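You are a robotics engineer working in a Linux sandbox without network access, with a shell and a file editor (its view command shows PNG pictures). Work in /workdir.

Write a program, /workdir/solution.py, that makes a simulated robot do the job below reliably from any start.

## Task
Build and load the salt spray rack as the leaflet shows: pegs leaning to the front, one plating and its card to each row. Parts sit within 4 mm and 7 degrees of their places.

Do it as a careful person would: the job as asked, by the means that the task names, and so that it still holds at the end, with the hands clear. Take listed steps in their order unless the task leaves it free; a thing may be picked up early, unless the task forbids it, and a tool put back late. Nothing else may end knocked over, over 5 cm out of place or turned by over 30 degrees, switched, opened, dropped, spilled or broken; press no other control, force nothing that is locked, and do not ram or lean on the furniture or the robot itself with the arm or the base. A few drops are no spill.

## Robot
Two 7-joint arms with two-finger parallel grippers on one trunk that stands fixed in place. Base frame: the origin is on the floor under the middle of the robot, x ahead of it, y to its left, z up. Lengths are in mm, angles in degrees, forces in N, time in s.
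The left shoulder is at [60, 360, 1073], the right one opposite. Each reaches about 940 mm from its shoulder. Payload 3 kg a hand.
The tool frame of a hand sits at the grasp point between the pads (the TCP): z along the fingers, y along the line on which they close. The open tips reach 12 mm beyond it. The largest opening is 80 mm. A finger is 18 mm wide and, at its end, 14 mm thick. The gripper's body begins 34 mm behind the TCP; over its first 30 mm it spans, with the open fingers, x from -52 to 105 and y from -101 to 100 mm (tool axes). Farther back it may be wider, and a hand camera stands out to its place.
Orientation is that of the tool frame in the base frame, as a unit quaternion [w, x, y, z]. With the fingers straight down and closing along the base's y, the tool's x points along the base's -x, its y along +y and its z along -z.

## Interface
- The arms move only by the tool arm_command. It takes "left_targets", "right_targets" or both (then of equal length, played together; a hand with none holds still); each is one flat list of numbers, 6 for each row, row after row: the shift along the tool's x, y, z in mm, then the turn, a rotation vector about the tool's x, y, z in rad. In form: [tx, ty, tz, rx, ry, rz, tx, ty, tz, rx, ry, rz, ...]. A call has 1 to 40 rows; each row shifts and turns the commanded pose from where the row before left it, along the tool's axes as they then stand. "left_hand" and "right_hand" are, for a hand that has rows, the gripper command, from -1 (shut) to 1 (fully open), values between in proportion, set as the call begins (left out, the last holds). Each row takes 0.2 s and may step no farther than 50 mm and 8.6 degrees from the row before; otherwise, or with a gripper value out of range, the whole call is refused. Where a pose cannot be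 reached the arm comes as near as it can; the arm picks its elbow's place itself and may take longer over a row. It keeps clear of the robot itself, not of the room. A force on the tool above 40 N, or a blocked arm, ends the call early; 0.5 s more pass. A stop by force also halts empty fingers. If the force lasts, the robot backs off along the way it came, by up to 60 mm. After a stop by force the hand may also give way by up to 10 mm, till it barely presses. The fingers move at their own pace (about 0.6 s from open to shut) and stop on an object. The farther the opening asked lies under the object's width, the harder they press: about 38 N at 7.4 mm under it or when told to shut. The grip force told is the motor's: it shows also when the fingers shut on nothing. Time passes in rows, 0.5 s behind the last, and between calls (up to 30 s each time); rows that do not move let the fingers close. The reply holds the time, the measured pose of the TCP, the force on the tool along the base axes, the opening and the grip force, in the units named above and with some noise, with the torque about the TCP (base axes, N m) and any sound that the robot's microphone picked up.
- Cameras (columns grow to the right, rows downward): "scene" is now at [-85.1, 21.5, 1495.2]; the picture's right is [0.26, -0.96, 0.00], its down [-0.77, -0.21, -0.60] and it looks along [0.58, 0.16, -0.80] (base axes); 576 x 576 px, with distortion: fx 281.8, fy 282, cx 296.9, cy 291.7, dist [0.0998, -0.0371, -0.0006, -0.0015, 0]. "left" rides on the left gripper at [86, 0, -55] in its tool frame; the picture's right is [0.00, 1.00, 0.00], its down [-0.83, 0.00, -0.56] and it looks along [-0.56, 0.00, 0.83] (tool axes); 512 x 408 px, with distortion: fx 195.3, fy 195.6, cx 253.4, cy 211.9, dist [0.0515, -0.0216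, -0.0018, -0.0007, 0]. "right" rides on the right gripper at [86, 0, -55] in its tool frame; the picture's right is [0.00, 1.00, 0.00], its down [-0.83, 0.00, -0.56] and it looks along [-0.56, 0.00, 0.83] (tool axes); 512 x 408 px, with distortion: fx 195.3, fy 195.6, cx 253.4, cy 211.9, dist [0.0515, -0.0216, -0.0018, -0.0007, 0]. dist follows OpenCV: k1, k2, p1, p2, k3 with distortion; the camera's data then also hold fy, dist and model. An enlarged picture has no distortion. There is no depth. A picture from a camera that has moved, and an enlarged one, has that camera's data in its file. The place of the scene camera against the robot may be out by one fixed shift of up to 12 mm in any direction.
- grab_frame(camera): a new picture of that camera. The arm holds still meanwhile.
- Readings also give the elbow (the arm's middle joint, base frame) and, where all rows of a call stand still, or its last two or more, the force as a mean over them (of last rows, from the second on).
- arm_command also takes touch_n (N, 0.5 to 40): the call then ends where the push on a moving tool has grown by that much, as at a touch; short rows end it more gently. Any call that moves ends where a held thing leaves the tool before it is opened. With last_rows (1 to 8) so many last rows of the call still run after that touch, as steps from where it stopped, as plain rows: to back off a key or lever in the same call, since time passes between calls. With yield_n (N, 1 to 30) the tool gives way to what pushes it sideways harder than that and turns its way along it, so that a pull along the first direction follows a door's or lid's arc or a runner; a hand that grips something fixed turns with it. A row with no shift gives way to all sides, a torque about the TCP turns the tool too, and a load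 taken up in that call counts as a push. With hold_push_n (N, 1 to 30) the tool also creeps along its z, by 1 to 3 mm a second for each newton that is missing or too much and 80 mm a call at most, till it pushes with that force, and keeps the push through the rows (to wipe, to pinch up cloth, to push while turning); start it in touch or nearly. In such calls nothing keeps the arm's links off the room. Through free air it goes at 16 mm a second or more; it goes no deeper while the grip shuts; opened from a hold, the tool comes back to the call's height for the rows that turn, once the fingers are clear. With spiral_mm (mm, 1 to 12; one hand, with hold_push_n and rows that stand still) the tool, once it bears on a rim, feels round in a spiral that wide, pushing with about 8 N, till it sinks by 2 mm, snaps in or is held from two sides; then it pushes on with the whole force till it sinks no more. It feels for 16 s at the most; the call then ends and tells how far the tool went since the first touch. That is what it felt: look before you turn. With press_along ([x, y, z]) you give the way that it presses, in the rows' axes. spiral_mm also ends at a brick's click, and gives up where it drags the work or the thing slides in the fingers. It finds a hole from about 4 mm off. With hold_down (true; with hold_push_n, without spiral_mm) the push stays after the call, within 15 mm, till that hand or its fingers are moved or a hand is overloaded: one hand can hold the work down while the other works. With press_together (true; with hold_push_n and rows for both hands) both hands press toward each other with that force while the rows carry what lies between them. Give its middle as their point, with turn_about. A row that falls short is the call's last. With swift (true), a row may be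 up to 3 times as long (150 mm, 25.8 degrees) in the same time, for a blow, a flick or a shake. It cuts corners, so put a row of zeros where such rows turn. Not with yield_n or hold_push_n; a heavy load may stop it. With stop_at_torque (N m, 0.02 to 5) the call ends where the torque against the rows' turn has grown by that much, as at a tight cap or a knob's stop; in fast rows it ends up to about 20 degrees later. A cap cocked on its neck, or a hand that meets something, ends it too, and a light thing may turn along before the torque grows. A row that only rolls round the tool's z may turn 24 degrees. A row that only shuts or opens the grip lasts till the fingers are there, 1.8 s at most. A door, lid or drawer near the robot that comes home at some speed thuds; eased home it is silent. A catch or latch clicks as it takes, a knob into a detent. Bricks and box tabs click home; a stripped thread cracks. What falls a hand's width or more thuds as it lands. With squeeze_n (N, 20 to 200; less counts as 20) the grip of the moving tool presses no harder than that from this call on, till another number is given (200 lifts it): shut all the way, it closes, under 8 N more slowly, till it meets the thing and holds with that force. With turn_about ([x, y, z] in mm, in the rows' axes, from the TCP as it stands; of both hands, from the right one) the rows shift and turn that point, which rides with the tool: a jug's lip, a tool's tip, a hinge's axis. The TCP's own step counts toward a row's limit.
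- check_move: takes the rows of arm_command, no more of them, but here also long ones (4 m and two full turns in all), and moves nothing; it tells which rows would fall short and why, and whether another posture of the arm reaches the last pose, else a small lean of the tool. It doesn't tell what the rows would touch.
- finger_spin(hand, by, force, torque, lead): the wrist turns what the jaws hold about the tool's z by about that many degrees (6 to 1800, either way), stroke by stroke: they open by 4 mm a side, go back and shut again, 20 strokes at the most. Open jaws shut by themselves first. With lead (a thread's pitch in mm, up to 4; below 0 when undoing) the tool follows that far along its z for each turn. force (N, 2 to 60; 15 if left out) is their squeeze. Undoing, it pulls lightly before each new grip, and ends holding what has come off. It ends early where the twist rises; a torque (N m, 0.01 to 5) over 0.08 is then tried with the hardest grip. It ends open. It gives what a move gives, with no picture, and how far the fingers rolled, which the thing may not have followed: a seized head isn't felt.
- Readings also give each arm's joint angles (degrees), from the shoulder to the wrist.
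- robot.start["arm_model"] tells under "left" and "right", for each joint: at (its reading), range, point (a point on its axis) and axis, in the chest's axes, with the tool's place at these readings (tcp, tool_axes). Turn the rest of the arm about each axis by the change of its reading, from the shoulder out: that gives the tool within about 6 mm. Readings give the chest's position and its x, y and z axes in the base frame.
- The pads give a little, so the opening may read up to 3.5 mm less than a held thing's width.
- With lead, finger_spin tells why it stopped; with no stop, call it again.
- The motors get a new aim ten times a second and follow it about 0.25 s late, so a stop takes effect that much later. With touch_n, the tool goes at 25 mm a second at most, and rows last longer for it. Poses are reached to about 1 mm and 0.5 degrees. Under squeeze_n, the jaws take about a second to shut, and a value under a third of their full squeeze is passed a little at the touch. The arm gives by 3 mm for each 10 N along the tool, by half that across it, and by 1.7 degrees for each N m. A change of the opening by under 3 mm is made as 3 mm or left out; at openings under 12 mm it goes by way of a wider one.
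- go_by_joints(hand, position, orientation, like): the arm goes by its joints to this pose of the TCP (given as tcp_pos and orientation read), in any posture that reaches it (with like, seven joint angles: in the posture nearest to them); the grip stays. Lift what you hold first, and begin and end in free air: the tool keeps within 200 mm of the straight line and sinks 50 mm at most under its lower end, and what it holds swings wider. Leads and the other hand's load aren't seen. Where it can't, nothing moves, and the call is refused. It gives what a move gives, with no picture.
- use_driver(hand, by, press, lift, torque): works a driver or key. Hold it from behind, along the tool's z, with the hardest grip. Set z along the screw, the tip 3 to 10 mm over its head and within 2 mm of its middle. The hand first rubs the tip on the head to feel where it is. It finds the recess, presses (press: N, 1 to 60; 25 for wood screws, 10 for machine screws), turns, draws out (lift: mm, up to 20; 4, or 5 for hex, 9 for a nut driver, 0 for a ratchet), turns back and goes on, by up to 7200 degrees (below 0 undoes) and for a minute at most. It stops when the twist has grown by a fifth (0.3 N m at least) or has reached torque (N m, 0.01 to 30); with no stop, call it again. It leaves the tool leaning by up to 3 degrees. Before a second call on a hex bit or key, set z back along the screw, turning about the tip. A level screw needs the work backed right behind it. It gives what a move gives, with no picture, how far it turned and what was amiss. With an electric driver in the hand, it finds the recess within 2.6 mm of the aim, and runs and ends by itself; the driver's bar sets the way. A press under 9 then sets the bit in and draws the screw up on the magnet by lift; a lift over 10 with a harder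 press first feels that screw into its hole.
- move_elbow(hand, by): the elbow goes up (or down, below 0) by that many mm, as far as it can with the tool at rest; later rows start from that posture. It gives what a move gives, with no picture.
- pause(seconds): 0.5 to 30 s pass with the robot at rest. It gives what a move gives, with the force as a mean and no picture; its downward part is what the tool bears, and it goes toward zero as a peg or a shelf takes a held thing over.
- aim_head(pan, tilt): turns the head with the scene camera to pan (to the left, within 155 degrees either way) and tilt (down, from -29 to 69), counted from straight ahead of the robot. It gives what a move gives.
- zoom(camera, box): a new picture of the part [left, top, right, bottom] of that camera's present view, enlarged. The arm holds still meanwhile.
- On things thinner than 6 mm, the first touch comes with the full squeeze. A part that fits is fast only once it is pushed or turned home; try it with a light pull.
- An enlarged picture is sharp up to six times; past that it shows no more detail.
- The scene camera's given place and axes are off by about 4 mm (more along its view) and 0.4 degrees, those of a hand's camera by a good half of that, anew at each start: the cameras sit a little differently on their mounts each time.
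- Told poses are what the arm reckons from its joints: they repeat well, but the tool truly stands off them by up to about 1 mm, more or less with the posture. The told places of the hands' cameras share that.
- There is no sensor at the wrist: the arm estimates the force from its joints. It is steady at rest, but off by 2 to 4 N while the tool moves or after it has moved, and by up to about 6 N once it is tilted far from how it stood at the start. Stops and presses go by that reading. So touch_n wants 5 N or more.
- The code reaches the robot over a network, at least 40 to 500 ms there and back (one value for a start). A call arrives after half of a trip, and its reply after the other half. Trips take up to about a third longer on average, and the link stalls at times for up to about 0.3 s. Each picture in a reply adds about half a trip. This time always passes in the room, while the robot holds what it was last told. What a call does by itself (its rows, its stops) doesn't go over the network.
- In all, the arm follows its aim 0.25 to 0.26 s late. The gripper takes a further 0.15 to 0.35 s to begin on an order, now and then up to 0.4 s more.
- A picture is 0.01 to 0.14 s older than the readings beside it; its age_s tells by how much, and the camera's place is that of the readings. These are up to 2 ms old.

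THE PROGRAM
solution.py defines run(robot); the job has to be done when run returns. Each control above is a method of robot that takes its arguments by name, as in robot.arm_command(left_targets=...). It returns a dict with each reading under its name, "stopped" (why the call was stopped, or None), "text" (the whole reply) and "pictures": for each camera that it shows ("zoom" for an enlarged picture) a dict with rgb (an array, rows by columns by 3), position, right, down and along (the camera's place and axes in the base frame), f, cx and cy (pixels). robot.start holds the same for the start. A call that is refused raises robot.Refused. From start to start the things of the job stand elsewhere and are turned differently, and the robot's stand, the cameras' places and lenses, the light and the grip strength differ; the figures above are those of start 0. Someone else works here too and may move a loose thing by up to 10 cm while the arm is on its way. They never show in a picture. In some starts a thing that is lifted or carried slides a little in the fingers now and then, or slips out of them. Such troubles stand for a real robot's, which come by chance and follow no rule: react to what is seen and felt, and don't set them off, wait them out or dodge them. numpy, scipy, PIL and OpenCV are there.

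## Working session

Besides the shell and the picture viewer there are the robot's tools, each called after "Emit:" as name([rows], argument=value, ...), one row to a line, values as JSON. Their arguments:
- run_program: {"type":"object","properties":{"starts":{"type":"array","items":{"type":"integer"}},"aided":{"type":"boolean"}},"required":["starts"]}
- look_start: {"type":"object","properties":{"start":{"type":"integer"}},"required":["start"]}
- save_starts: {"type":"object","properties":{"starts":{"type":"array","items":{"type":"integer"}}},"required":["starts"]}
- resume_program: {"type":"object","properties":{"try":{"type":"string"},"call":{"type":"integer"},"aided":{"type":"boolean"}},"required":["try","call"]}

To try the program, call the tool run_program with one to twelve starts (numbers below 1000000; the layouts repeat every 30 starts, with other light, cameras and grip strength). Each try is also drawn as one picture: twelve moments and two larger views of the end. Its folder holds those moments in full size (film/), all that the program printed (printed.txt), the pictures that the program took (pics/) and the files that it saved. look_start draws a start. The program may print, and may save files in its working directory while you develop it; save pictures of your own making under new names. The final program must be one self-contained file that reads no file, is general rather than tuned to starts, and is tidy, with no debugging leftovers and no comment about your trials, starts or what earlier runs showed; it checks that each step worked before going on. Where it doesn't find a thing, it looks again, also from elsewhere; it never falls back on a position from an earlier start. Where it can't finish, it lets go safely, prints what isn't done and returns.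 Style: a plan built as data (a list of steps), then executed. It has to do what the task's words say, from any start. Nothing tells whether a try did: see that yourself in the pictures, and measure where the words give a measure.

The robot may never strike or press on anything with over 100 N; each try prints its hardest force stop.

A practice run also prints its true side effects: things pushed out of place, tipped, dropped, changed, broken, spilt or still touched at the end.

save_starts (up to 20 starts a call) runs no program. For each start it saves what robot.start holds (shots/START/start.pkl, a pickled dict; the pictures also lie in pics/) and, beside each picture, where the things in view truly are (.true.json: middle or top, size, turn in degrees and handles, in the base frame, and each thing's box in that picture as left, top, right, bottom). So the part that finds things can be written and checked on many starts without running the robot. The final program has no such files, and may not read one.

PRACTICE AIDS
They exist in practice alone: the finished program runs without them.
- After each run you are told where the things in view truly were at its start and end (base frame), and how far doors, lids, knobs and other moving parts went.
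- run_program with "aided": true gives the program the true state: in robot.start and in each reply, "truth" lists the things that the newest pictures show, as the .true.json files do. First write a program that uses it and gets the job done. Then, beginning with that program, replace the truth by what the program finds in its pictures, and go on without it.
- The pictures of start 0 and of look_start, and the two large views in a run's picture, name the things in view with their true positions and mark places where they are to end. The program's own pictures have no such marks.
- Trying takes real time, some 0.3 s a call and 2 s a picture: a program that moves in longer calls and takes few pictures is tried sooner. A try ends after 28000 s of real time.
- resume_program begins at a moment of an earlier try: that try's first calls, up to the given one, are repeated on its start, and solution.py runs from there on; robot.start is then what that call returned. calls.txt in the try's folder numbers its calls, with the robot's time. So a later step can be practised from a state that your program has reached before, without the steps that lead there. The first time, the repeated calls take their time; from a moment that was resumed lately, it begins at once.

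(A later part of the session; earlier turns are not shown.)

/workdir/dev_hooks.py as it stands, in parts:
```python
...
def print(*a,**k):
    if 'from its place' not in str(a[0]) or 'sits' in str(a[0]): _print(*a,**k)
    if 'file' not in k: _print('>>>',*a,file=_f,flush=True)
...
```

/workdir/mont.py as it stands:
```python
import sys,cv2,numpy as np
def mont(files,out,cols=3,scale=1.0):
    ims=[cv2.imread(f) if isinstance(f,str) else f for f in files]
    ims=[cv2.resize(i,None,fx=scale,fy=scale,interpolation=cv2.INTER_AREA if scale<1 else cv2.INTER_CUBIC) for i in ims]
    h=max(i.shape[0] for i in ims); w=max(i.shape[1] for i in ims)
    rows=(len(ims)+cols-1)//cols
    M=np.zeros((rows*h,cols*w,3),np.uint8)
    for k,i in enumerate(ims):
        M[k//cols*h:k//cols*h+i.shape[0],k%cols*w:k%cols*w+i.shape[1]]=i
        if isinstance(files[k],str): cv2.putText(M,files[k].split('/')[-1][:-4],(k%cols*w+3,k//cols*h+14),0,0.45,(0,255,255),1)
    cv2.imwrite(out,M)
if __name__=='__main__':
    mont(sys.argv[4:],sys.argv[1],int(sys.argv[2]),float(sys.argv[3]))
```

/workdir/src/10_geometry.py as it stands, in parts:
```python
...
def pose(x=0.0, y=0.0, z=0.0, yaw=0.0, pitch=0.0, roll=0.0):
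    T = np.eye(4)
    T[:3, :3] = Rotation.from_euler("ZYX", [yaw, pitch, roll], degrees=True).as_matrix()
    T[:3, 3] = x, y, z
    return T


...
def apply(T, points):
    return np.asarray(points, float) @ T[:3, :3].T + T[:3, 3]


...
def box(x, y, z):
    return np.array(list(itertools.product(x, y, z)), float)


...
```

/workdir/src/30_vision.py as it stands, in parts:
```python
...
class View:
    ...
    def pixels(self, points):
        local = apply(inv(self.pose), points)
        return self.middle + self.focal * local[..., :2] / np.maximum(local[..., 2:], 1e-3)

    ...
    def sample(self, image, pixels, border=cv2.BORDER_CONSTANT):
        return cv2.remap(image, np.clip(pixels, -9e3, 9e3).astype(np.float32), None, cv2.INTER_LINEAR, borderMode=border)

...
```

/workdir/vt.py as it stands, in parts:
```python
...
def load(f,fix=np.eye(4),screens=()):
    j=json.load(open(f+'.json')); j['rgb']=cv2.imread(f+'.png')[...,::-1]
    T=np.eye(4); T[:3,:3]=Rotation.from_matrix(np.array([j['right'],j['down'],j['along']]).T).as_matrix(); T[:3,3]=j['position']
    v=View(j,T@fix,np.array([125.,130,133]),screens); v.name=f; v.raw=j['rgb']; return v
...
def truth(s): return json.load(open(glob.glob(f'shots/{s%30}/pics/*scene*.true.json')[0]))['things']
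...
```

View /tmp/m.png

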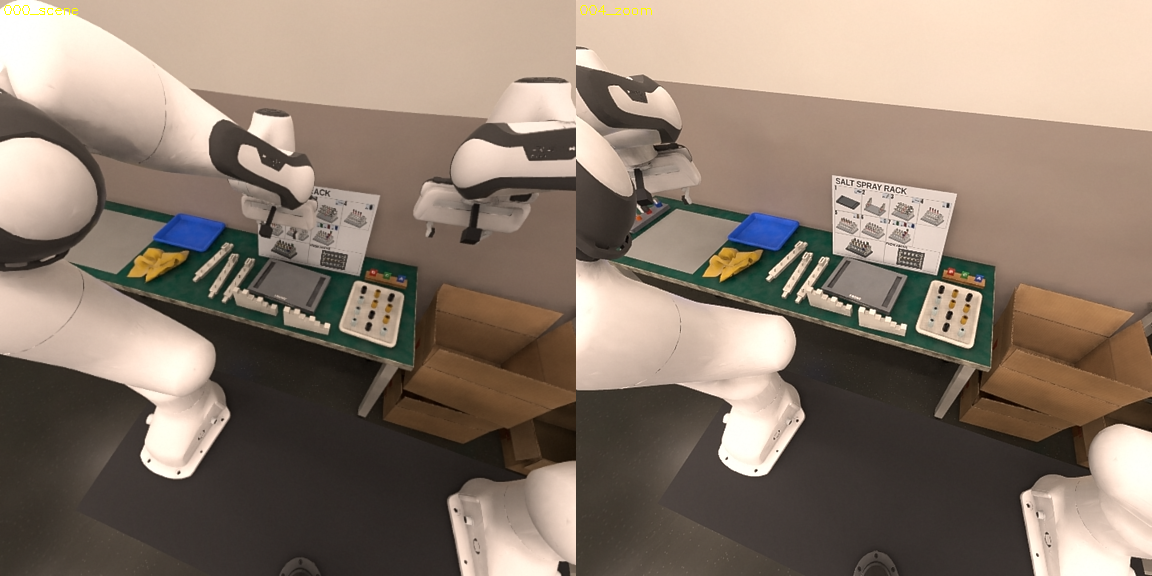

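```bash
cd /workdir && ls shots | sort -n | tr '\n' ' '; ls shots/13/pics; python3 -c "
import json;print(json.load(open('shots/13/pics/000_scene.true.json'))[:1] if isinstance(json.load(open('shots/13/pics/000_scene.true.json')),list) else str(json.load(open('shots/13/pics/000_scene.true.json')))[:600])"; cat vt.py | head -40
```

```text
0 1 2 3 4 5 6 7 8 9 10 11 12 13 14 15 16 17 18 19 20 21 22 23 24 25 26 27 28 29 000_left.json
000_left.png
000_left.true.json
000_right.json
000_right.png
000_right.true.json
000_scene.json
000_scene.png
000_scene.true.json
{'time_s': 0.0, 'things': [{'name': 'grey rack base', 'centre': [539.0, 262.0, 761.0], 'size': [260.0, 180.0, 22.0], 'yaw': -96.0, 'tilt': 0, 'foot_top_z': [750.0, 772.0], 'box': [247, 258, 331, 315]}, {'name': 'stepped rack end', 'centre': [404.0, 339.0, 790.0], 'size': [18.0, 150.0, 80.0], 'yaw': 0.0, 'tilt': 0, 'foot_top_z': [750.0, 830.0], 'box': [232, 287, 278, 316]}, {'name': 'stepped rack end', 'centre': [382.0, 151.0, 790.0], 'size': [18.0, 150.0, 80.0], 'yaw': 3.0, 'tilt': 0, 'foot_top_z': [750.0, 830.0], 'box': [283, 306, 330, 335]}, {'name': 'peg bar', 'centre': [507.0, 455.0, 768.0
import glob,json,time,pickle,sys
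exec(''.join(open(f).read() for f in sorted(glob.glob('src/[123]*.py'))))
from mont import mont
np.set_printoptions(precision=2,suppress=True,linewidth=170)
def load(f,fix=np.eye(4),screens=()):
    j=json.load(open(f+'.json')); j['rgb']=cv2.imread(f+'.png')[...,::-1]
    T=np.eye(4); T[:3,:3]=Rotation.from_matrix(np.array([j['right'],j['down'],j['along']]).T).as_matrix(); T[:3,3]=j['position']
    v=View(j,T@fix,np.array([125.,130,133]),screens); v.name=f; v.raw=j['rgb']; return v
def zooms(run): return [f[:-4] for f in sorted(glob.glob(f'runs/{run}/pics/*zoom.png'))]
def draw(v,bodies,screens=(),k=1.2,gain=1.0):
    im=cv2.resize(np.clip(v.raw[...,::-1]*gain,0,255).astype(np.uint8),None,fx=k,fy=k,interpolation=cv2.INTER_CUBIC)
    if bodies:
        e=Edges(v,bodies,screens)
        for p in v.pixels(e.points): cv2.circle(im,tuple(np.round(((p+.5)*k-.5)*16).astype(int)),14,(0,0,255),-1,cv2.LINE_AA,4)
    return im
def truth(s): return json.load(open(glob.glob(f'shots/{s%30}/pics/*scene*.true.json')[0]))['things']
def eul(T): return np.r_[T[:3,3],Rotation.from_matrix(T[:3,:3]).as_euler('ZYX',degrees=True)]
def QP(p,q):
    T=np.eye(4); T[:3,:3]=Rotation.from_quat([*q[1:],q[0]]).as_matrix(); T[:3,3]=p; return T
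```

Emit:
save_starts(starts=[900,901,902,903,904,905,906,907,908,909,910,911,912,913,914,915,916,917,918,919])

```text
shots/900: start.pkl, pics/000_scene.true.json, pics/000_right.true.json, pics/000_left.true.json
shots/901: start.pkl, pics/000_scene.true.json, pics/000_right.true.json, pics/000_left.true.json
shots/902: start.pkl, pics/000_scene.true.json, pics/000_right.true.json, pics/000_left.true.json
shots/903: start.pkl, pics/000_scene.true.json, pics/000_right.true.json, pics/000_left.true.json
shots/904: start.pkl, pics/000_scene.true.json, pics/000_right.true.json, pics/000_left.true.json
shots/905: start.pkl, pics/000_scene.true.json, pics/000_right.true.json, pics/000_left.true.json
shots/906: start.pkl, pics/000_scene.true.json, pics/000_right.true.json, pics/000_left.true.json
shots/907: start.pkl, pics/000_scene.true.json, pics/000_right.true.json, pics/000_left.true.json
shots/908: start.pkl, pics/000_scene.true.json, pics/000_right.true.json, pics/000_left.true.json
shots/909: start.pkl, pics/000_scene.true.json, pics/000_right.true.json, pics/000_left.true.json
shots/910: start.pkl, pics/000_scene.true.json, pics/000_right.true.json, pics/000_left.true.json
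shots/911: start.pkl, pics/000_scene.true.json, pics/000_right.true.json, pics/000_left.true.json
shots/912: start.pkl, pics/000_scene.true.json, pics/000_right.true.json, pics/000_left.true.json
shots/913: start.pkl, pics/000_scene.true.json, pics/000_right.true.json, pics/000_left.true.json
shots/914: start.pkl, pics/000_scene.true.json, pics/000_right.true.json, pics/000_left.true.json
shots/915: start.pkl, pics/000_scene.true.json, pics/000_right.true.json, pics/000_left.true.json
shots/916: start.pkl, pics/000_scene.true.json, pics/000_right.true.json, pics/000_left.true.json
shots/917: start.pkl, pics/000_scene.true.json, pics/000_right.true.json, pics/000_left.true.json
shots/918: start.pkl, pics/000_scene.true.json, pics/000_right.true.json, pics/000_left.true.json
shots/919: start.pkl, pics/000_scene.true.json, pics/000_right.true.json, pics/000_left.true.json
```

Emit:
save_starts(starts=[920,921,922,923,924,925,926,927,928,929,930,931,932,933,934,935,936,937,938,939])

```text
shots/920: start.pkl, pics/000_scene.true.json, pics/000_right.true.json, pics/000_left.true.json
shots/921: start.pkl, pics/000_scene.true.json, pics/000_right.true.json, pics/000_left.true.json
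shots/922: start.pkl, pics/000_scene.true.json, pics/000_right.true.json, pics/000_left.true.json
shots/923: start.pkl, pics/000_scene.true.json, pics/000_right.true.json, pics/000_left.true.json
shots/924: start.pkl, pics/000_scene.true.json, pics/000_right.true.json, pics/000_left.true.json
shots/925: start.pkl, pics/000_scene.true.json, pics/000_right.true.json, pics/000_left.true.json
shots/926: start.pkl, pics/000_scene.true.json, pics/000_right.true.json, pics/000_left.true.json
shots/927: start.pkl, pics/000_scene.true.json, pics/000_right.true.json, pics/000_left.true.json
shots/928: start.pkl, pics/000_scene.true.json, pics/000_right.true.json, pics/000_left.true.json
shots/929: start.pkl, pics/000_scene.true.json, pics/000_right.true.json, pics/000_left.true.json
shots/930: start.pkl, pics/000_scene.true.json, pics/000_right.true.json, pics/000_left.true.json
shots/931: start.pkl, pics/000_scene.true.json, pics/000_right.true.json, pics/000_left.true.json
shots/932: start.pkl, pics/000_scene.true.json, pics/000_right.true.json, pics/000_left.true.json
shots/933: start.pkl, pics/000_scene.true.json, pics/000_right.true.json, pics/000_left.true.json
shots/934: start.pkl, pics/000_scene.true.json, pics/000_right.true.json, pics/000_left.true.json
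shots/935: start.pkl, pics/000_scene.true.json, pics/000_right.true.json, pics/000_left.true.json
shots/936: start.pkl, pics/000_scene.true.json, pics/000_right.true.json, pics/000_left.true.json
shots/937: start.pkl, pics/000_scene.true.json, pics/000_right.true.json, pics/000_left.true.json
shots/938: start.pkl, pics/000_scene.true.json, pics/000_right.true.json, pics/000_left.true.json
shots/939: start.pkl, pics/000_scene.true.json, pics/000_right.true.json, pics/000_left.true.json
```

Emit:
save_starts(starts=[940,941,942,943,944,945,946,947,948,949,950,951,952,953,954,955,956,957,958,959])

```text
shots/940: start.pkl, pics/000_scene.true.json, pics/000_right.true.json, pics/000_left.true.json
shots/941: start.pkl, pics/000_scene.true.json, pics/000_right.true.json, pics/000_left.true.json
shots/942: start.pkl, pics/000_scene.true.json, pics/000_right.true.json, pics/000_left.true.json
shots/943: start.pkl, pics/000_scene.true.json, pics/000_right.true.json, pics/000_left.true.json
shots/944: start.pkl, pics/000_scene.true.json, pics/000_right.true.json, pics/000_left.true.json
shots/945: start.pkl, pics/000_scene.true.json, pics/000_right.true.json, pics/000_left.true.json
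shots/946: start.pkl, pics/000_scene.true.json, pics/000_right.true.json, pics/000_left.true.json
shots/947: start.pkl, pics/000_scene.true.json, pics/000_right.true.json, pics/000_left.true.json
shots/948: start.pkl, pics/000_scene.true.json, pics/000_right.true.json, pics/000_left.true.json
shots/949: start.pkl, pics/000_scene.true.json, pics/000_right.true.json, pics/000_left.true.json
shots/950: start.pkl, pics/000_scene.true.json, pics/000_right.true.json, pics/000_left.true.json
shots/951: start.pkl, pics/000_scene.true.json, pics/000_right.true.json, pics/000_left.true.json
shots/952: start.pkl, pics/000_scene.true.json, pics/000_right.true.json, pics/000_left.true.json
shots/953: start.pkl, pics/000_scene.true.json, pics/000_right.true.json, pics/000_left.true.json
shots/954: start.pkl, pics/000_scene.true.json, pics/000_right.true.json, pics/000_left.true.json
shots/955: start.pkl, pics/000_scene.true.json, pics/000_right.true.json, pics/000_left.true.json
shots/956: start.pkl, pics/000_scene.true.json, pics/000_right.true.json, pics/000_left.true.json
shots/957: start.pkl, pics/000_scene.true.json, pics/000_right.true.json, pics/000_left.true.json
shots/958: start.pkl, pics/000_scene.true.json, pics/000_right.true.json, pics/000_left.true.json
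shots/959: start.pkl, pics/000_scene.true.json, pics/000_right.true.json, pics/000_left.true.json
```

```bash
cd /workdir && cat > t11.py <<'EOF'
exec(open('vt.py').read())
def feat(c):
    r,g,b=np.moveaxis(np.log(np.asarray(c,float)+4),-1,0); return np.stack([(r+g+b)/3,r-b,g-(r+b)/2],-1)
rows=[];ims=[]
for s in [*range(30),*range(900,960)]:
    v=load(f'shots/{s}/pics/000_scene'); t=truth(s)[0]; assert 'base' in t['name']
    B=pose(*t['centre'][:2],772,t['yaw']); px=v.pixels(apply(B,box(np.arange(-80,81,8),np.arange(-50,71,8),(0,))))
    c=np.median(v.sample(v.rgb,px[None])[0],0)
    f=feat(v.rgb.reshape(-1,3)); ok=(v.rgb.max(2).ravel()<245)
    m=np.median(f[ok],0); br=f[ok&(f[:,0]>np.percentile(f[ok,0],75))]; dk=f[f[:,0]<np.percentile(f[:,0],30)]
    rows.append(np.r_[s,feat(c),m,np.median(br,0),np.median(dk,0)])
    if s in(13,900,905,911,917,923,931,940,947,953,957,959): ims.append(cv2.resize(v.raw[...,::-1],(288,288)))
R=np.array(rows); np.save('/tmp/R.npy',R)
print('base feat min/max',R[:,1:4].min(0),R[:,1:4].max(0),'default',feat([120,126,129]))
for n,k in(('median',4),('bright',7),('dark',10)):
    d=R[:,1:4]-R[:,k:k+3]; print(n,np.median(d,0),d.std(0),d.min(0),d.max(0))
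print(R[np.argsort(R[:,2])][[0,1,2,3,-8,-7,-6,-5,-4,-3,-2,-1]][:,:4])
mont(ims,'/tmp/m.png',4)
EOF
python3 t11.py
```

```text
base feat min/max [ 4.41 -0.21 -0.01] [4.91 0.15 0.06] default [ 4.86 -0.07  0.01]
median [ 0.03 -0.08  0.  ] [0.12 0.01 0.  ] [-0.2  -0.12 -0.01] [ 0.37 -0.07  0.  ]
bright [-0.62 -0.07  0.  ] [0.08 0.02 0.  ] [-0.81 -0.12 -0.01] [-0.32 -0.04  0.01]
dark [ 0.84 -0.05 -0.01] [0.05 0.01 0.01] [ 0.67 -0.1  -0.03] [ 0.96 -0.02  0.  ]
[[  4.     4.63  -0.21   0.02]
 [949.     4.61  -0.19  -0.  ]
 [947.     4.65  -0.16   0.03]
 [915.     4.83  -0.16  -0.01]
 [921.     4.66   0.07   0.02]
 [936.     4.63   0.07   0.03]
 [928.     4.76   0.08  -0.01]
 [941.     4.67   0.08   0.  ]
 [922.     4.68   0.08   0.01]
 [909.     4.63   0.09   0.  ]
 [901.     4.59   0.09  -0.01]
 [ 13.     4.61   0.15  -0.01]]
```

View /tmp/m.png

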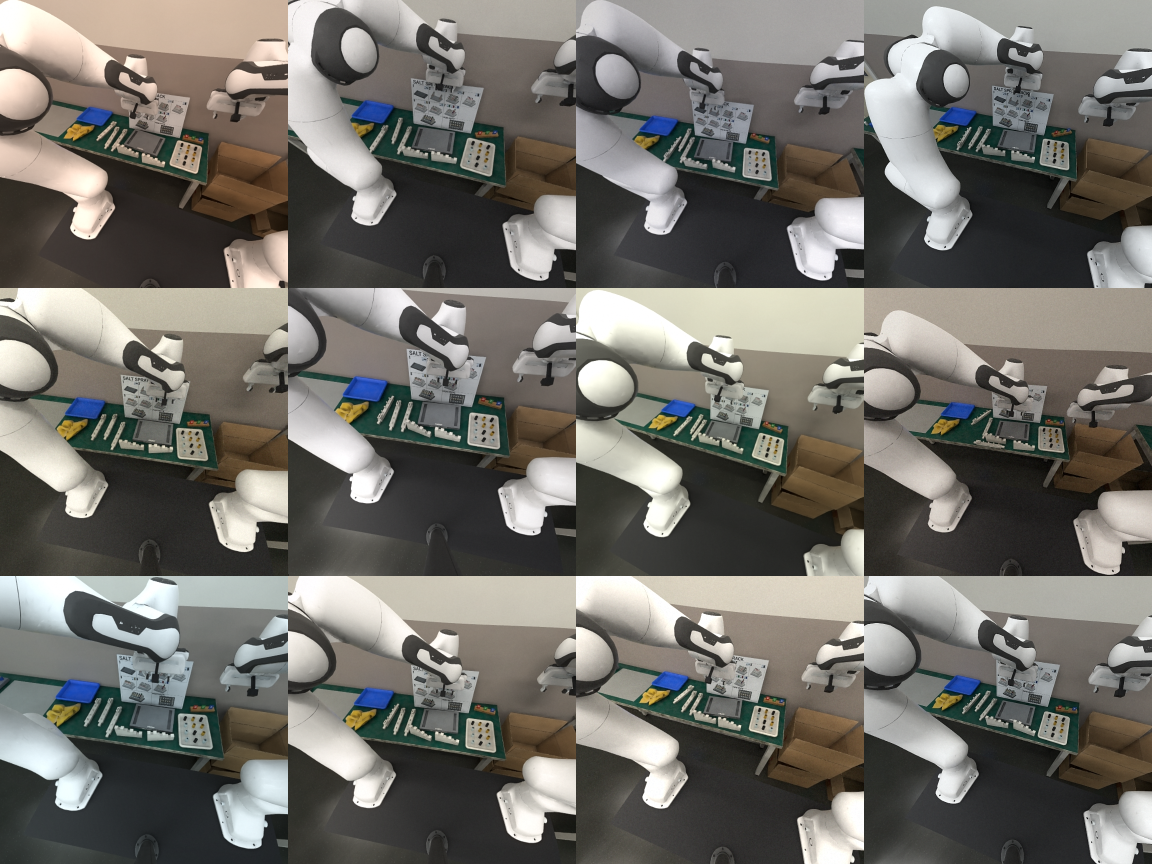

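```bash
cd /workdir && ls && wc src/*.py && cat src/10_geometry.py src/20_parts.py src/25_plan.py
```

```text
__pycache__
body.py
build.sh
cam0.py
col.py
dev_hooks.py
devlib.py
drop_hooks.py
ed.py
exp1.py
exp2.py
exp3.py
exp4.py
fg2.py
fg3.py
fg4.py
fg5.py
fitgeo.py
hl.py
lg.sh
mkres.py
mont.py
o1.txt
o2.txt
off.py
off2.py
off3.py
off4.py
off5.py
off6.py
off_base.py
pics
runs
shots
solution.py
src
src_v1
src_v2
src_v3
src_v4
start0
summ.py
t1.py
t10.py
t11.py
t2.py
t3.py
t4.py
t5.py
t6.py
t7.py
t8.py
t9.py
vt.py
w2.py
w3.py
w4.py
w5.py
w6.py
w7.py
wall.py
worlds.pkl
  193   916  7870 src/10_geometry.py
   81   543  4079 src/20_parts.py
  116   799  5551 src/25_plan.py
  304  2123 17362 src/30_vision.py
  177   995  8640 src/40_arm.py
  286  1720 15386 src/50_bench.py
  504  2988 26185 src/60_job.py
 1661 10084 85073 total
"""Builds and loads the salt spray rack: two ends, three peg bars, twelve test nuts, three lot cards."""
import contextlib
import functools
import itertools
from dataclasses import dataclass

import cv2
import numpy as np
from scipy import ndimage
from scipy.interpolate import RegularGridInterpolator
from scipy.spatial import ConvexHull
from scipy.spatial.transform import Rotation


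# ---------------------------------------------------------------- poses (4 x 4, mm and degrees)

def pose(x=0.0, y=0.0, z=0.0, yaw=0.0, pitch=0.0, roll=0.0):
    T = np.eye(4)
    T[:3, :3] = Rotation.from_euler("ZYX", [yaw, pitch, roll], degrees=True).as_matrix()
    T[:3, 3] = x, y, z
    return T


def twist(v):
    """The pose for a shift in mm and a rotation vector in rad."""
    T = np.eye(4)
    T[:3, :3] = Rotation.from_rotvec(v[3:]).as_matrix()
    T[:3, 3] = v[:3]
    return T


def untwist(T):
    return np.r_[T[:3, 3], Rotation.from_matrix(T[:3, :3]).as_rotvec()]


def inv(T):
    return np.linalg.inv(T)


def apply(T, points):
    return np.asarray(points, float) @ T[:3, :3].T + T[:3, 3]


def heading(T):
    return np.degrees(np.arctan2(T[1, 0], T[0, 0]))


def angle_between(a, b):
    return np.degrees(np.arctan2(np.linalg.norm(np.cross(a, b)), np.dot(a, b)))


def tilt(tool):
    """How far the tool points away from straight down."""
    return angle_between(tool[:3, 2], (0, 0, -1))


def gap(A, B):
    """Distance and angle between two poses."""
    v = untwist(inv(A) @ B)
    return np.linalg.norm(v[:3]), np.degrees(np.linalg.norm(v[3:]))


def unit(v):
    return v / np.maximum(np.linalg.norm(v, axis=-1, keepdims=True), 1e-12)


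# ---------------------------------------------------------------- solids

def box(x, y, z):
    return np.array(list(itertools.product(x, y, z)), float)


def ring(radius, z, sides=20):
    a = np.arange(sides) * 2 * np.pi / sides
    return np.c_[radius * np.cos(a), radius * np.sin(a), np.full(sides, z)]


def rounded(length, width, radius, z):
    x, y = length / 2 - radius, width / 2 - radius
    return np.vstack([ring(radius, z, 12) + corner for corner in box((-x, x), (-y, y), (0,))])


def pocket(x, y, length, width, floor, top, lead):
    """A rectangular recess with a chamfered mouth, as two cuts."""
    def section(grow, z):
        return box((x - length / 2 - grow, x + length / 2 + grow), (y - width / 2 - grow, y + width / 2 + grow), z)
    return [section(0, (floor, top)), np.r_[section(0, (top - lead,)), section(lead, (top + 0.01,))]]


class Solid:
    """Convex pieces joined together, less convex cuts; holds sample points along all their edges."""

    def __init__(self, pieces, cuts=(), step=3.0):
        self.pieces = pieces
        self.corners = np.vstack(pieces)
        self.low, self.high = self.corners.min(0), self.corners.max(0)
        self.centre, self.size = (self.low + self.high) / 2, np.linalg.norm(self.high - self.low)
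        self.is_cut = np.array([False] * len(pieces) + [True] * len(cuts))
        self.planes, samples = [], []
        for corners in [*pieces, *cuts]:
            hull = ConvexHull(corners)
            self.planes.append(np.unique(hull.equations.round(6), axis=0))
            for i, neighbours in enumerate(hull.neighbors):
                for k, j in enumerate(neighbours):
                    if i < j and hull.equations[i, :3] @ hull.equations[j, :3] < 0.9999:
                        a, b = corners[np.delete(hull.simplices[i], k)]
                        length = np.linalg.norm(b - a)
                        count = max(1, round(length / step))
                        share = min(1.0, length / count / step)
                        samples += [np.r_[a + (b - a) * (n + 0.5) / count, (b - a) / length, share] for n in range(count)]
        samples = np.array(samples)
        samples = samples[((samples[:, :3] > self.low - 0.4) & (samples[:, :3] < self.high + 0.4)).all(1)]
        self.points, self.tangents, self.shares = samples[:, :3], samples[:, 3:6], samples[:, 6]

    def cast(self, origin, rays):
        """Distance (inf for a miss) and surface normal where rays from one point first meet the solid."""
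        rows = np.arange(len(rays))
        enter, leave, normals = [], [], []
        for planes, cut in zip(self.planes, self.is_cut):
            slope = rays @ planes[:, :3].T
            slope[np.abs(slope) < 1e-9] = 1e-9
            t = -(planes[:, :3] @ origin + planes[:, 3]) / slope
            near, far = np.where(slope < 0, t, -np.inf), np.where(slope > 0, t, np.inf)
            enter.append(near.max(1))
            leave.append(far.min(1))
            normals.append(-planes[far.argmin(1), :3] if cut else planes[near.argmax(1), :3])
        enter, leave = np.array(enter), np.array(leave)
        hits = np.where((enter < leave) & (leave > 0), np.where(self.is_cut[:, None], leave, enter), np.inf)
        within = (hits[:, None] + 0.02 > enter) & (hits[:, None] + 0.02 < leave)
        hits[~within[:, ~self.is_cut].any(1) | within[:, self.is_cut].any(1)] = np.inf
        first = hits.argmin(0)
        return hits[first, rows], np.array(normals)[first, rows]

    def edges_seen_from(self, eye):
        """Indices of the samples that lie on a visible crease or outline."""
        offset = self.points - eye
        distance = np.linalg.norm(offset, axis=1)
        across = np.cross(unit(offset), self.tangents)
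        sides = [self.cast(eye, unit(offset + s * 0.08 * unit(across))) for s in (1, -1)]
        (t1, n1), (t2, n2) = [(np.minimum(t, 1e6), n) for t, n in sides]
        here = np.minimum(np.abs(t1 - distance), np.abs(t2 - distance)) < 1.2
        crease = ((n1 * n2).sum(1) < 0.85) | (np.abs(t1 - t2) > 2.5)
        return np.flatnonzero(here & crease & (np.linalg.norm(across, axis=1) > 0.15))

    def distance(self, points, limit):
        """A lower bound on the distance to the nearest of the points (below 0 inside), at most limit."""
        near = points[((points > self.low - limit) & (points < self.high + limit)).all(1)]
        depth = np.array([(near @ planes[:, :3].T + planes[:, 3]).max(1) for planes in self.planes])
        return np.vstack([depth[~self.is_cut].min(0), -depth[self.is_cut]]).max(0).min(initial=limit)


@dataclass(eq=False)
class Body:
    solid: Solid
    pose: np.ndarray
    colour: str = ""

    @property
    def centre(self):
        return apply(self.pose, self.solid.centre)

    @property
    def corners(self):
        return apply(self.pose, self.solid.corners)

    @property
    def span(self):
        """The radius of a close look at it."""
        return 40 + self.solid.size / 2

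    def moved(self, move):
        return Body(self.solid, move @ self.pose, self.colour)

    def surrounds(self, point, margin):
        local = apply(inv(self.pose), point)
        return (local > self.solid.low - margin).all() and (local < self.solid.high + margin).all()

    def hides(self, eye, points):
        """Which of the points this body hides from the eye."""
        local = inv(self.pose)
        eye, points = apply(local, eye), apply(local, points)
        if (np.minimum(eye, points.min(0)) > self.solid.high).any() or (np.maximum(eye, points.max(0)) < self.solid.low).any():
            return np.zeros(len(points), bool)
        return self.solid.cast(eye, unit(points - eye))[0] < np.linalg.norm(points - eye, axis=1) - 0.5

    def clearance(self, other, limit):
        """The gap between two bodies, at most limit."""
        relative = inv(self.pose) @ other.pose
        corners = apply(relative, other.solid.corners)
        if (corners.min(0) > self.solid.high + limit).any() or (corners.max(0) < self.solid.low - limit).any():
            return limit
        return min(self.solid.distance(apply(relative, other.solid.points), limit),
                   other.solid.distance(apply(inv(relative), self.solid.points), limit))


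# ---------------------------------------------------------------- the things, each with its origin under its middle

BENCH = 750.0
SLOT_X, SLOT_FLOOR = 105.0, 10.0
STEPS = {"front": (-50.0, 40.0), "middle": (0.0, 60.0), "back": (50.0, 80.0)}
NOTCH_DEPTH = 12.0
PEGS = [pose(x, 0, 16, roll=15) for x in (-76, -38, 0, 38)]
CARD_SLOT = pose(77, 0, 21)


def end_solid():
    pieces = []
    for y, top in STEPS.values():
        pieces.append(box((-9, 9), (y - 25, y + 25), (0, top - NOTCH_DEPTH)))
        for s in (-1, 1):
            pieces.append(np.r_[box((-9, 9), (y + s * 25, y + s * 7.4), (0, top - 1.5)),
                                box((-9, 9), (y + s * 25, y + s * 8.9), (top,))])
    return Solid(pieces, step=2.5)


def bar_solid():
    tenons = box((-118, 118), (-7, 7), (0.5, 12))
    beam = np.r_[box((-94.5, 94.5), (-12,), (0, 12.8)), box((-94.5, 94.5), (12,), (0, 19.2))]
    holder = box((60.7, 93.3), (-8, 8), (5, 34))
    peg = np.r_[ring(3.5, -2), ring(3.5, 17), ring(2, 20)]
    return Solid([tenons, beam, holder, *(apply(T, peg) for T in PEGS)],
                 pocket(CARD_SLOT[0, 3], 0, 24.6, 4.6, CARD_SLOT[2, 3], 34, 1.0), step=2.5)


def nut_solid():
    body = np.r_[ring(9.8, 1, 6), ring(9.8, 29, 6), ring(8.45, 0, 24), ring(8.45, 30, 24)]
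    bore = [np.r_[ring(4.5, -1), ring(4.5, 31)], np.r_[ring(4.5, 29.2), ring(5.25, 30.01)], np.r_[ring(4.5, 0.8), ring(5.25, -0.01)]]
    return Solid([body], bore, step=1.5)


@functools.cache
def hand_solid(opening, with_camera=True):
    """The gripper in its tool frame, with the wrist behind it."""
    pieces = [np.r_[box((-18, 18), (-95, 95), (-34,)), box((-22, 22), (-100, 100), (-43,)), box((-31, 31), (-102, 102), (-100,))],
              box((-52, -28), (-18, 18), (-80, -40)), np.r_[ring(50, -100, 12), ring(58, -330, 12)]]
    for s in (-1, 1):
        def finger(inner, outer, half_width, z):
            return box((-half_width, half_width), (s * (opening / 2 + inner), s * (opening / 2 + outer)), z)
        pieces += [finger(0, 14, 9, (-6.5, 12)), np.r_[finger(8, 14.5, 9, (-6.5,)), finger(16, 26, 10.5, (-22,))],
                   finger(10, 26, 10.5, (-34, -22))]
    if with_camera:
        pieces += [apply(pose(92.5, 0, -64.5, pitch=-34), box((-12, 12), (-14, 14), (-11, 11))),
                   np.r_[box((30,), (-6, 6), (-98, -86)), box((85,), (-6, 6), (-74, -62))]]
    return Solid(pieces, step=6.0)


BASE = Solid([box((-130, 130), (-90, 90), (0, 22))],
             [cut for s in (-1, 1) for cut in pocket(s * SLOT_X, 0, 18.8, 150.8, SLOT_FLOOR, 22, 1.5)], step=4.0)
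END, BAR, NUT = end_solid(), bar_solid(), nut_solid()
CARD = Solid([box((-12, 12), (-2, 2), (0, 40))], step=1.5)
STAND = Solid([box((-75, 75), (-17.7, 17.7), (0, 15.7))], [box((x - 13, x + 13), (-3, 3), (5, 16)) for x in (-50, 0, 50)])
TRAY = Solid([np.r_[rounded(236, 180, 20, 0), rounded(236, 180, 20, 13)]],
             [np.r_[rounded(204, 148, 6, 3), rounded(284, 228, 46, 58)]], step=6.0)
LEAFLET = Solid([np.r_[box((-212, 212), (0, 125), (0,)), box((-212, 212), (83,), (289,))]], step=6.0)
WALL = Solid([box((10, 300), (-1500, 1500), (0, 2000))], step=500)
TOP = Solid([box((100, 1500), (-1500, 1500), (-60, 0))], step=500)
SHOULDER = Solid([np.r_[ring(120, -350, 10), ring(120, 130, 10)]], step=60)


class PadEdges:
    """The sharp edges of the finger pads as the hand's own camera sees them, at one opening."""
    opening = 24.0

    def __init__(self):
        lines = np.array([[(8.5, 1, 9.6), (8.5, 9, 9.6)], [(8.5, 9.46, 9.6), (8.5, 9.46, -5.9)],
                          [(8.5, 8.1, -5.9), (-8.55, 8.1, -5.8)], [(-8.55, 8, -5.8), (-8.55, 0.5, -5.8)],
                          [(-8.55, -0.13, -5.8), (-3.5, -0.13, -5.8)]]) + [0, self.opening / 2, 0]
        lines = np.r_[lines, lines * [1, -1, 1]]
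        self.points = np.vstack([np.linspace(a, b, 20)[2:-2] for a, b in lines])
        self.tangents = np.repeat(unit(lines[:, 1] - lines[:, 0]), 16, axis=0)
        self.shares = np.ones(len(self.points))

    def edges_seen_from(self, eye):
        return np.arange(len(self.points))


# ---------------------------------------------------------------- how parts are handled, and the plan

DOWN = pose(pitch=180)
X, Y, Z = np.eye(3)


@dataclass(eq=False)
class Grasp:
    """A way to hold a part."""
    pose: np.ndarray        # of the tool, in the part's frame
    width: float            # of the part there
    pinch: float = 9.0      # how far under that width the fingers close
    cost: float = 0.0
    slack: float = 0.0      # how far above its pose the ground may stop the hand


def both_ways(angles):
    return sorted({*angles, *(-angle for angle in angles)})


def grasps(point, yaws, pitches, width, **more):
    """Grasps from above on a part that stands, pitched either way round a point."""
    return [Grasp(pose(*point, yaw) @ DOWN @ pose(pitch=pitch), width, **more) for yaw in yaws for pitch in both_ways(pitches)]


def side_grasps(point, ups, closing, pitches, width, depth, slack=4.0, **more):
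    """Grasps on a part that lies with one of these axes up; the fingertips reach that deep under the point."""
    found = []
    for up, sign, pitch in itertools.product(ups, (1, -1), both_ways(pitches)):
        frame, slant = pose(*point), np.radians(abs(pitch))
        frame[:3, :3] = np.c_[sign * np.cross(closing, up), sign * np.array(closing), up]
        back = 12 + (9 * np.sin(slant) - depth) / np.cos(slant)
        found.append(Grasp(frame @ DOWN @ pose(pitch=pitch) @ pose(z=-back), width, slack=slack, **more))
    return found


def flat_pinches(height, closing, pitches, width, cost):
    """Grasps by the edges on a card that lies flat, with the fingertips right down on the ground."""
    return side_grasps((0, 0, height), (Y,), closing, pitches, width, 2.8, slack=3.0, pinch=5.0, cost=cost)


@dataclass(eq=False)
class Kind:
    """A sort of part."""
    solid: Solid
    grasps: list            # fit for putting it in
    rough_grasps: list      # fit only for moving it about
    symmetries: list        # turns that leave it the same
    rests: list             # its ways to lie, first as it is laid out
    yaws: tuple             # the headings that differ when it is laid out
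    depth: float            # how deep it goes home
    lean: float = 0.0       # how far it may lean as it is stood on the bench
    wobble: float = 0.0     # a cost for standing it on the bench
    props: tuple = ()       # its ways to lie against other things


@dataclass(eq=False)
class Part(Body):
    """A part as last seen; one that is askew does not rest flat on the bench."""
    kind: Kind = None
    askew: bool = False


def resting(*heights_and_turns):
    return [pose(z=BENCH + height, pitch=pitch, roll=roll) for height, pitch, roll in heights_and_turns]


ENDS = Kind(
    solid=END,
    grasps=grasps((0, 15, 53), (90, -90), (0, 15), 18) + grasps((0, 33, 70), (90, -90), (0, 15), 18, cost=1)
    + grasps((0, 15, 53), (90, -90), (30,), 18, cost=3) + grasps((0, 33, 70), (90, -90), (30,), 18, cost=3),
    rough_grasps=side_grasps((0, 50, 71), (X, -X), Y, (0, 30, 45), 50, 8)
    + side_grasps((0, 12, 30), (X, -X), Z, (0, 20), 60, 8) + side_grasps((0, -38, 20), (X, -X), Z, (0, 20), 40, 8, cost=2),
    symmetries=[pose()], rests=resting((0, 0, 0), (9, 90, 0), (9, -90, 0)), yaws=(-180, 180), depth=12)
BARS = Kind(
    solid=BAR,
    grasps=grasps((10, 0, 14), (0, 180), (0,), 24)
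    + [grasp for x in (19, -19, -45, -70, -84) for grasp in grasps((x, 0, 16), (0, 180), (0, 15), 24, cost=abs(x) / 15)]
    + grasps((77, 0, 33.5), (90, -90), (0,), 32.6, cost=5),
    rough_grasps=side_grasps((77, 0, 29), (Y, -Y), X, (0, 30, 45), 32.6, 9.5),
    symmetries=[pose()], rests=resting((0, 0, 0), (12, 0, 90), (12, 0, -90)), yaws=(-180, 180), depth=12, lean=20)
NUTS = Kind(
    solid=NUT,
    grasps=grasps((0, 0, 27), (0,), (0, 15, 30), 17, slack=3.0),
    rough_grasps=side_grasps((0, 0, 22), (Y,), X, (0, 30, 45), 19.6, 7.5) + side_grasps((0, 0, 15), (Y,), Z, (0, 20), 30, 7.5, cost=2),
    symmetries=[flip @ pose(yaw=yaw) for flip in (pose(), pose(z=30, pitch=180)) for yaw in range(0, 360, 60)],
    rests=resting((3, 0, 0), (10, 0, 90)), yaws=(0, 60), depth=20, lean=12, props=resting((8, 0, 55)))
CARDS = Kind(
    solid=CARD,
    grasps=grasps((0, 0, 40), (90,), (0, 15, 30, 45), 24, pinch=5.0)
    + [grasp for grasp in flat_pinches(31, X, (30, 45), 24, cost=3) if tilt(grasp.pose) < 90],
    rough_grasps=flat_pinches(20, X, (0, 15, 30), 24, cost=0) + flat_pinches(20, Z, (0, 15, 30), 40, cost=2)
    + flat_pinches(7, X, (0, 15, 30), 24, cost=2) + flat_pinches(33, X, (0, 15), 24, cost=2),
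    symmetries=[pose(), pose(yaw=180)], rests=resting((5, 0, 0), (2, 0, -90)), yaws=(-180, 0), depth=13, wobble=35, props=resting((2, 0, -55)))


@dataclass(eq=False)
class Step:
    """Puts a part at its seat in the frame of the first of the rack's parts that guide it."""
    name: str
    kind: Kind
    colour: str
    guides: tuple
    seat: np.ndarray


ROWS = (("back", "black", "green"), ("middle", "gold", "red"), ("front", "silver", "blue"))
PLAN = [
    *(Step(f"{side} end", ENDS, "white", ("base",), pose(x, 0, SLOT_FLOOR)) for side, x in (("right", SLOT_X), ("left", -SLOT_X))),
    *(Step(f"{row} bar", BARS, "white", ("base", "left end", "right end"), pose(0, y, SLOT_FLOOR + top - NOTCH_DEPTH))
      for row, (y, top) in STEPS.items()),
    *(Step(f"{plating} nut {n}", NUTS, plating, (f"{row} bar",), peg) for row, plating, _ in ROWS for n, peg in enumerate(PEGS, 1)),
    *(Step(f"{colour} card", CARDS, colour, (f"{row} bar",), CARD_SLOT) for row, _, colour in ROWS),
]
```

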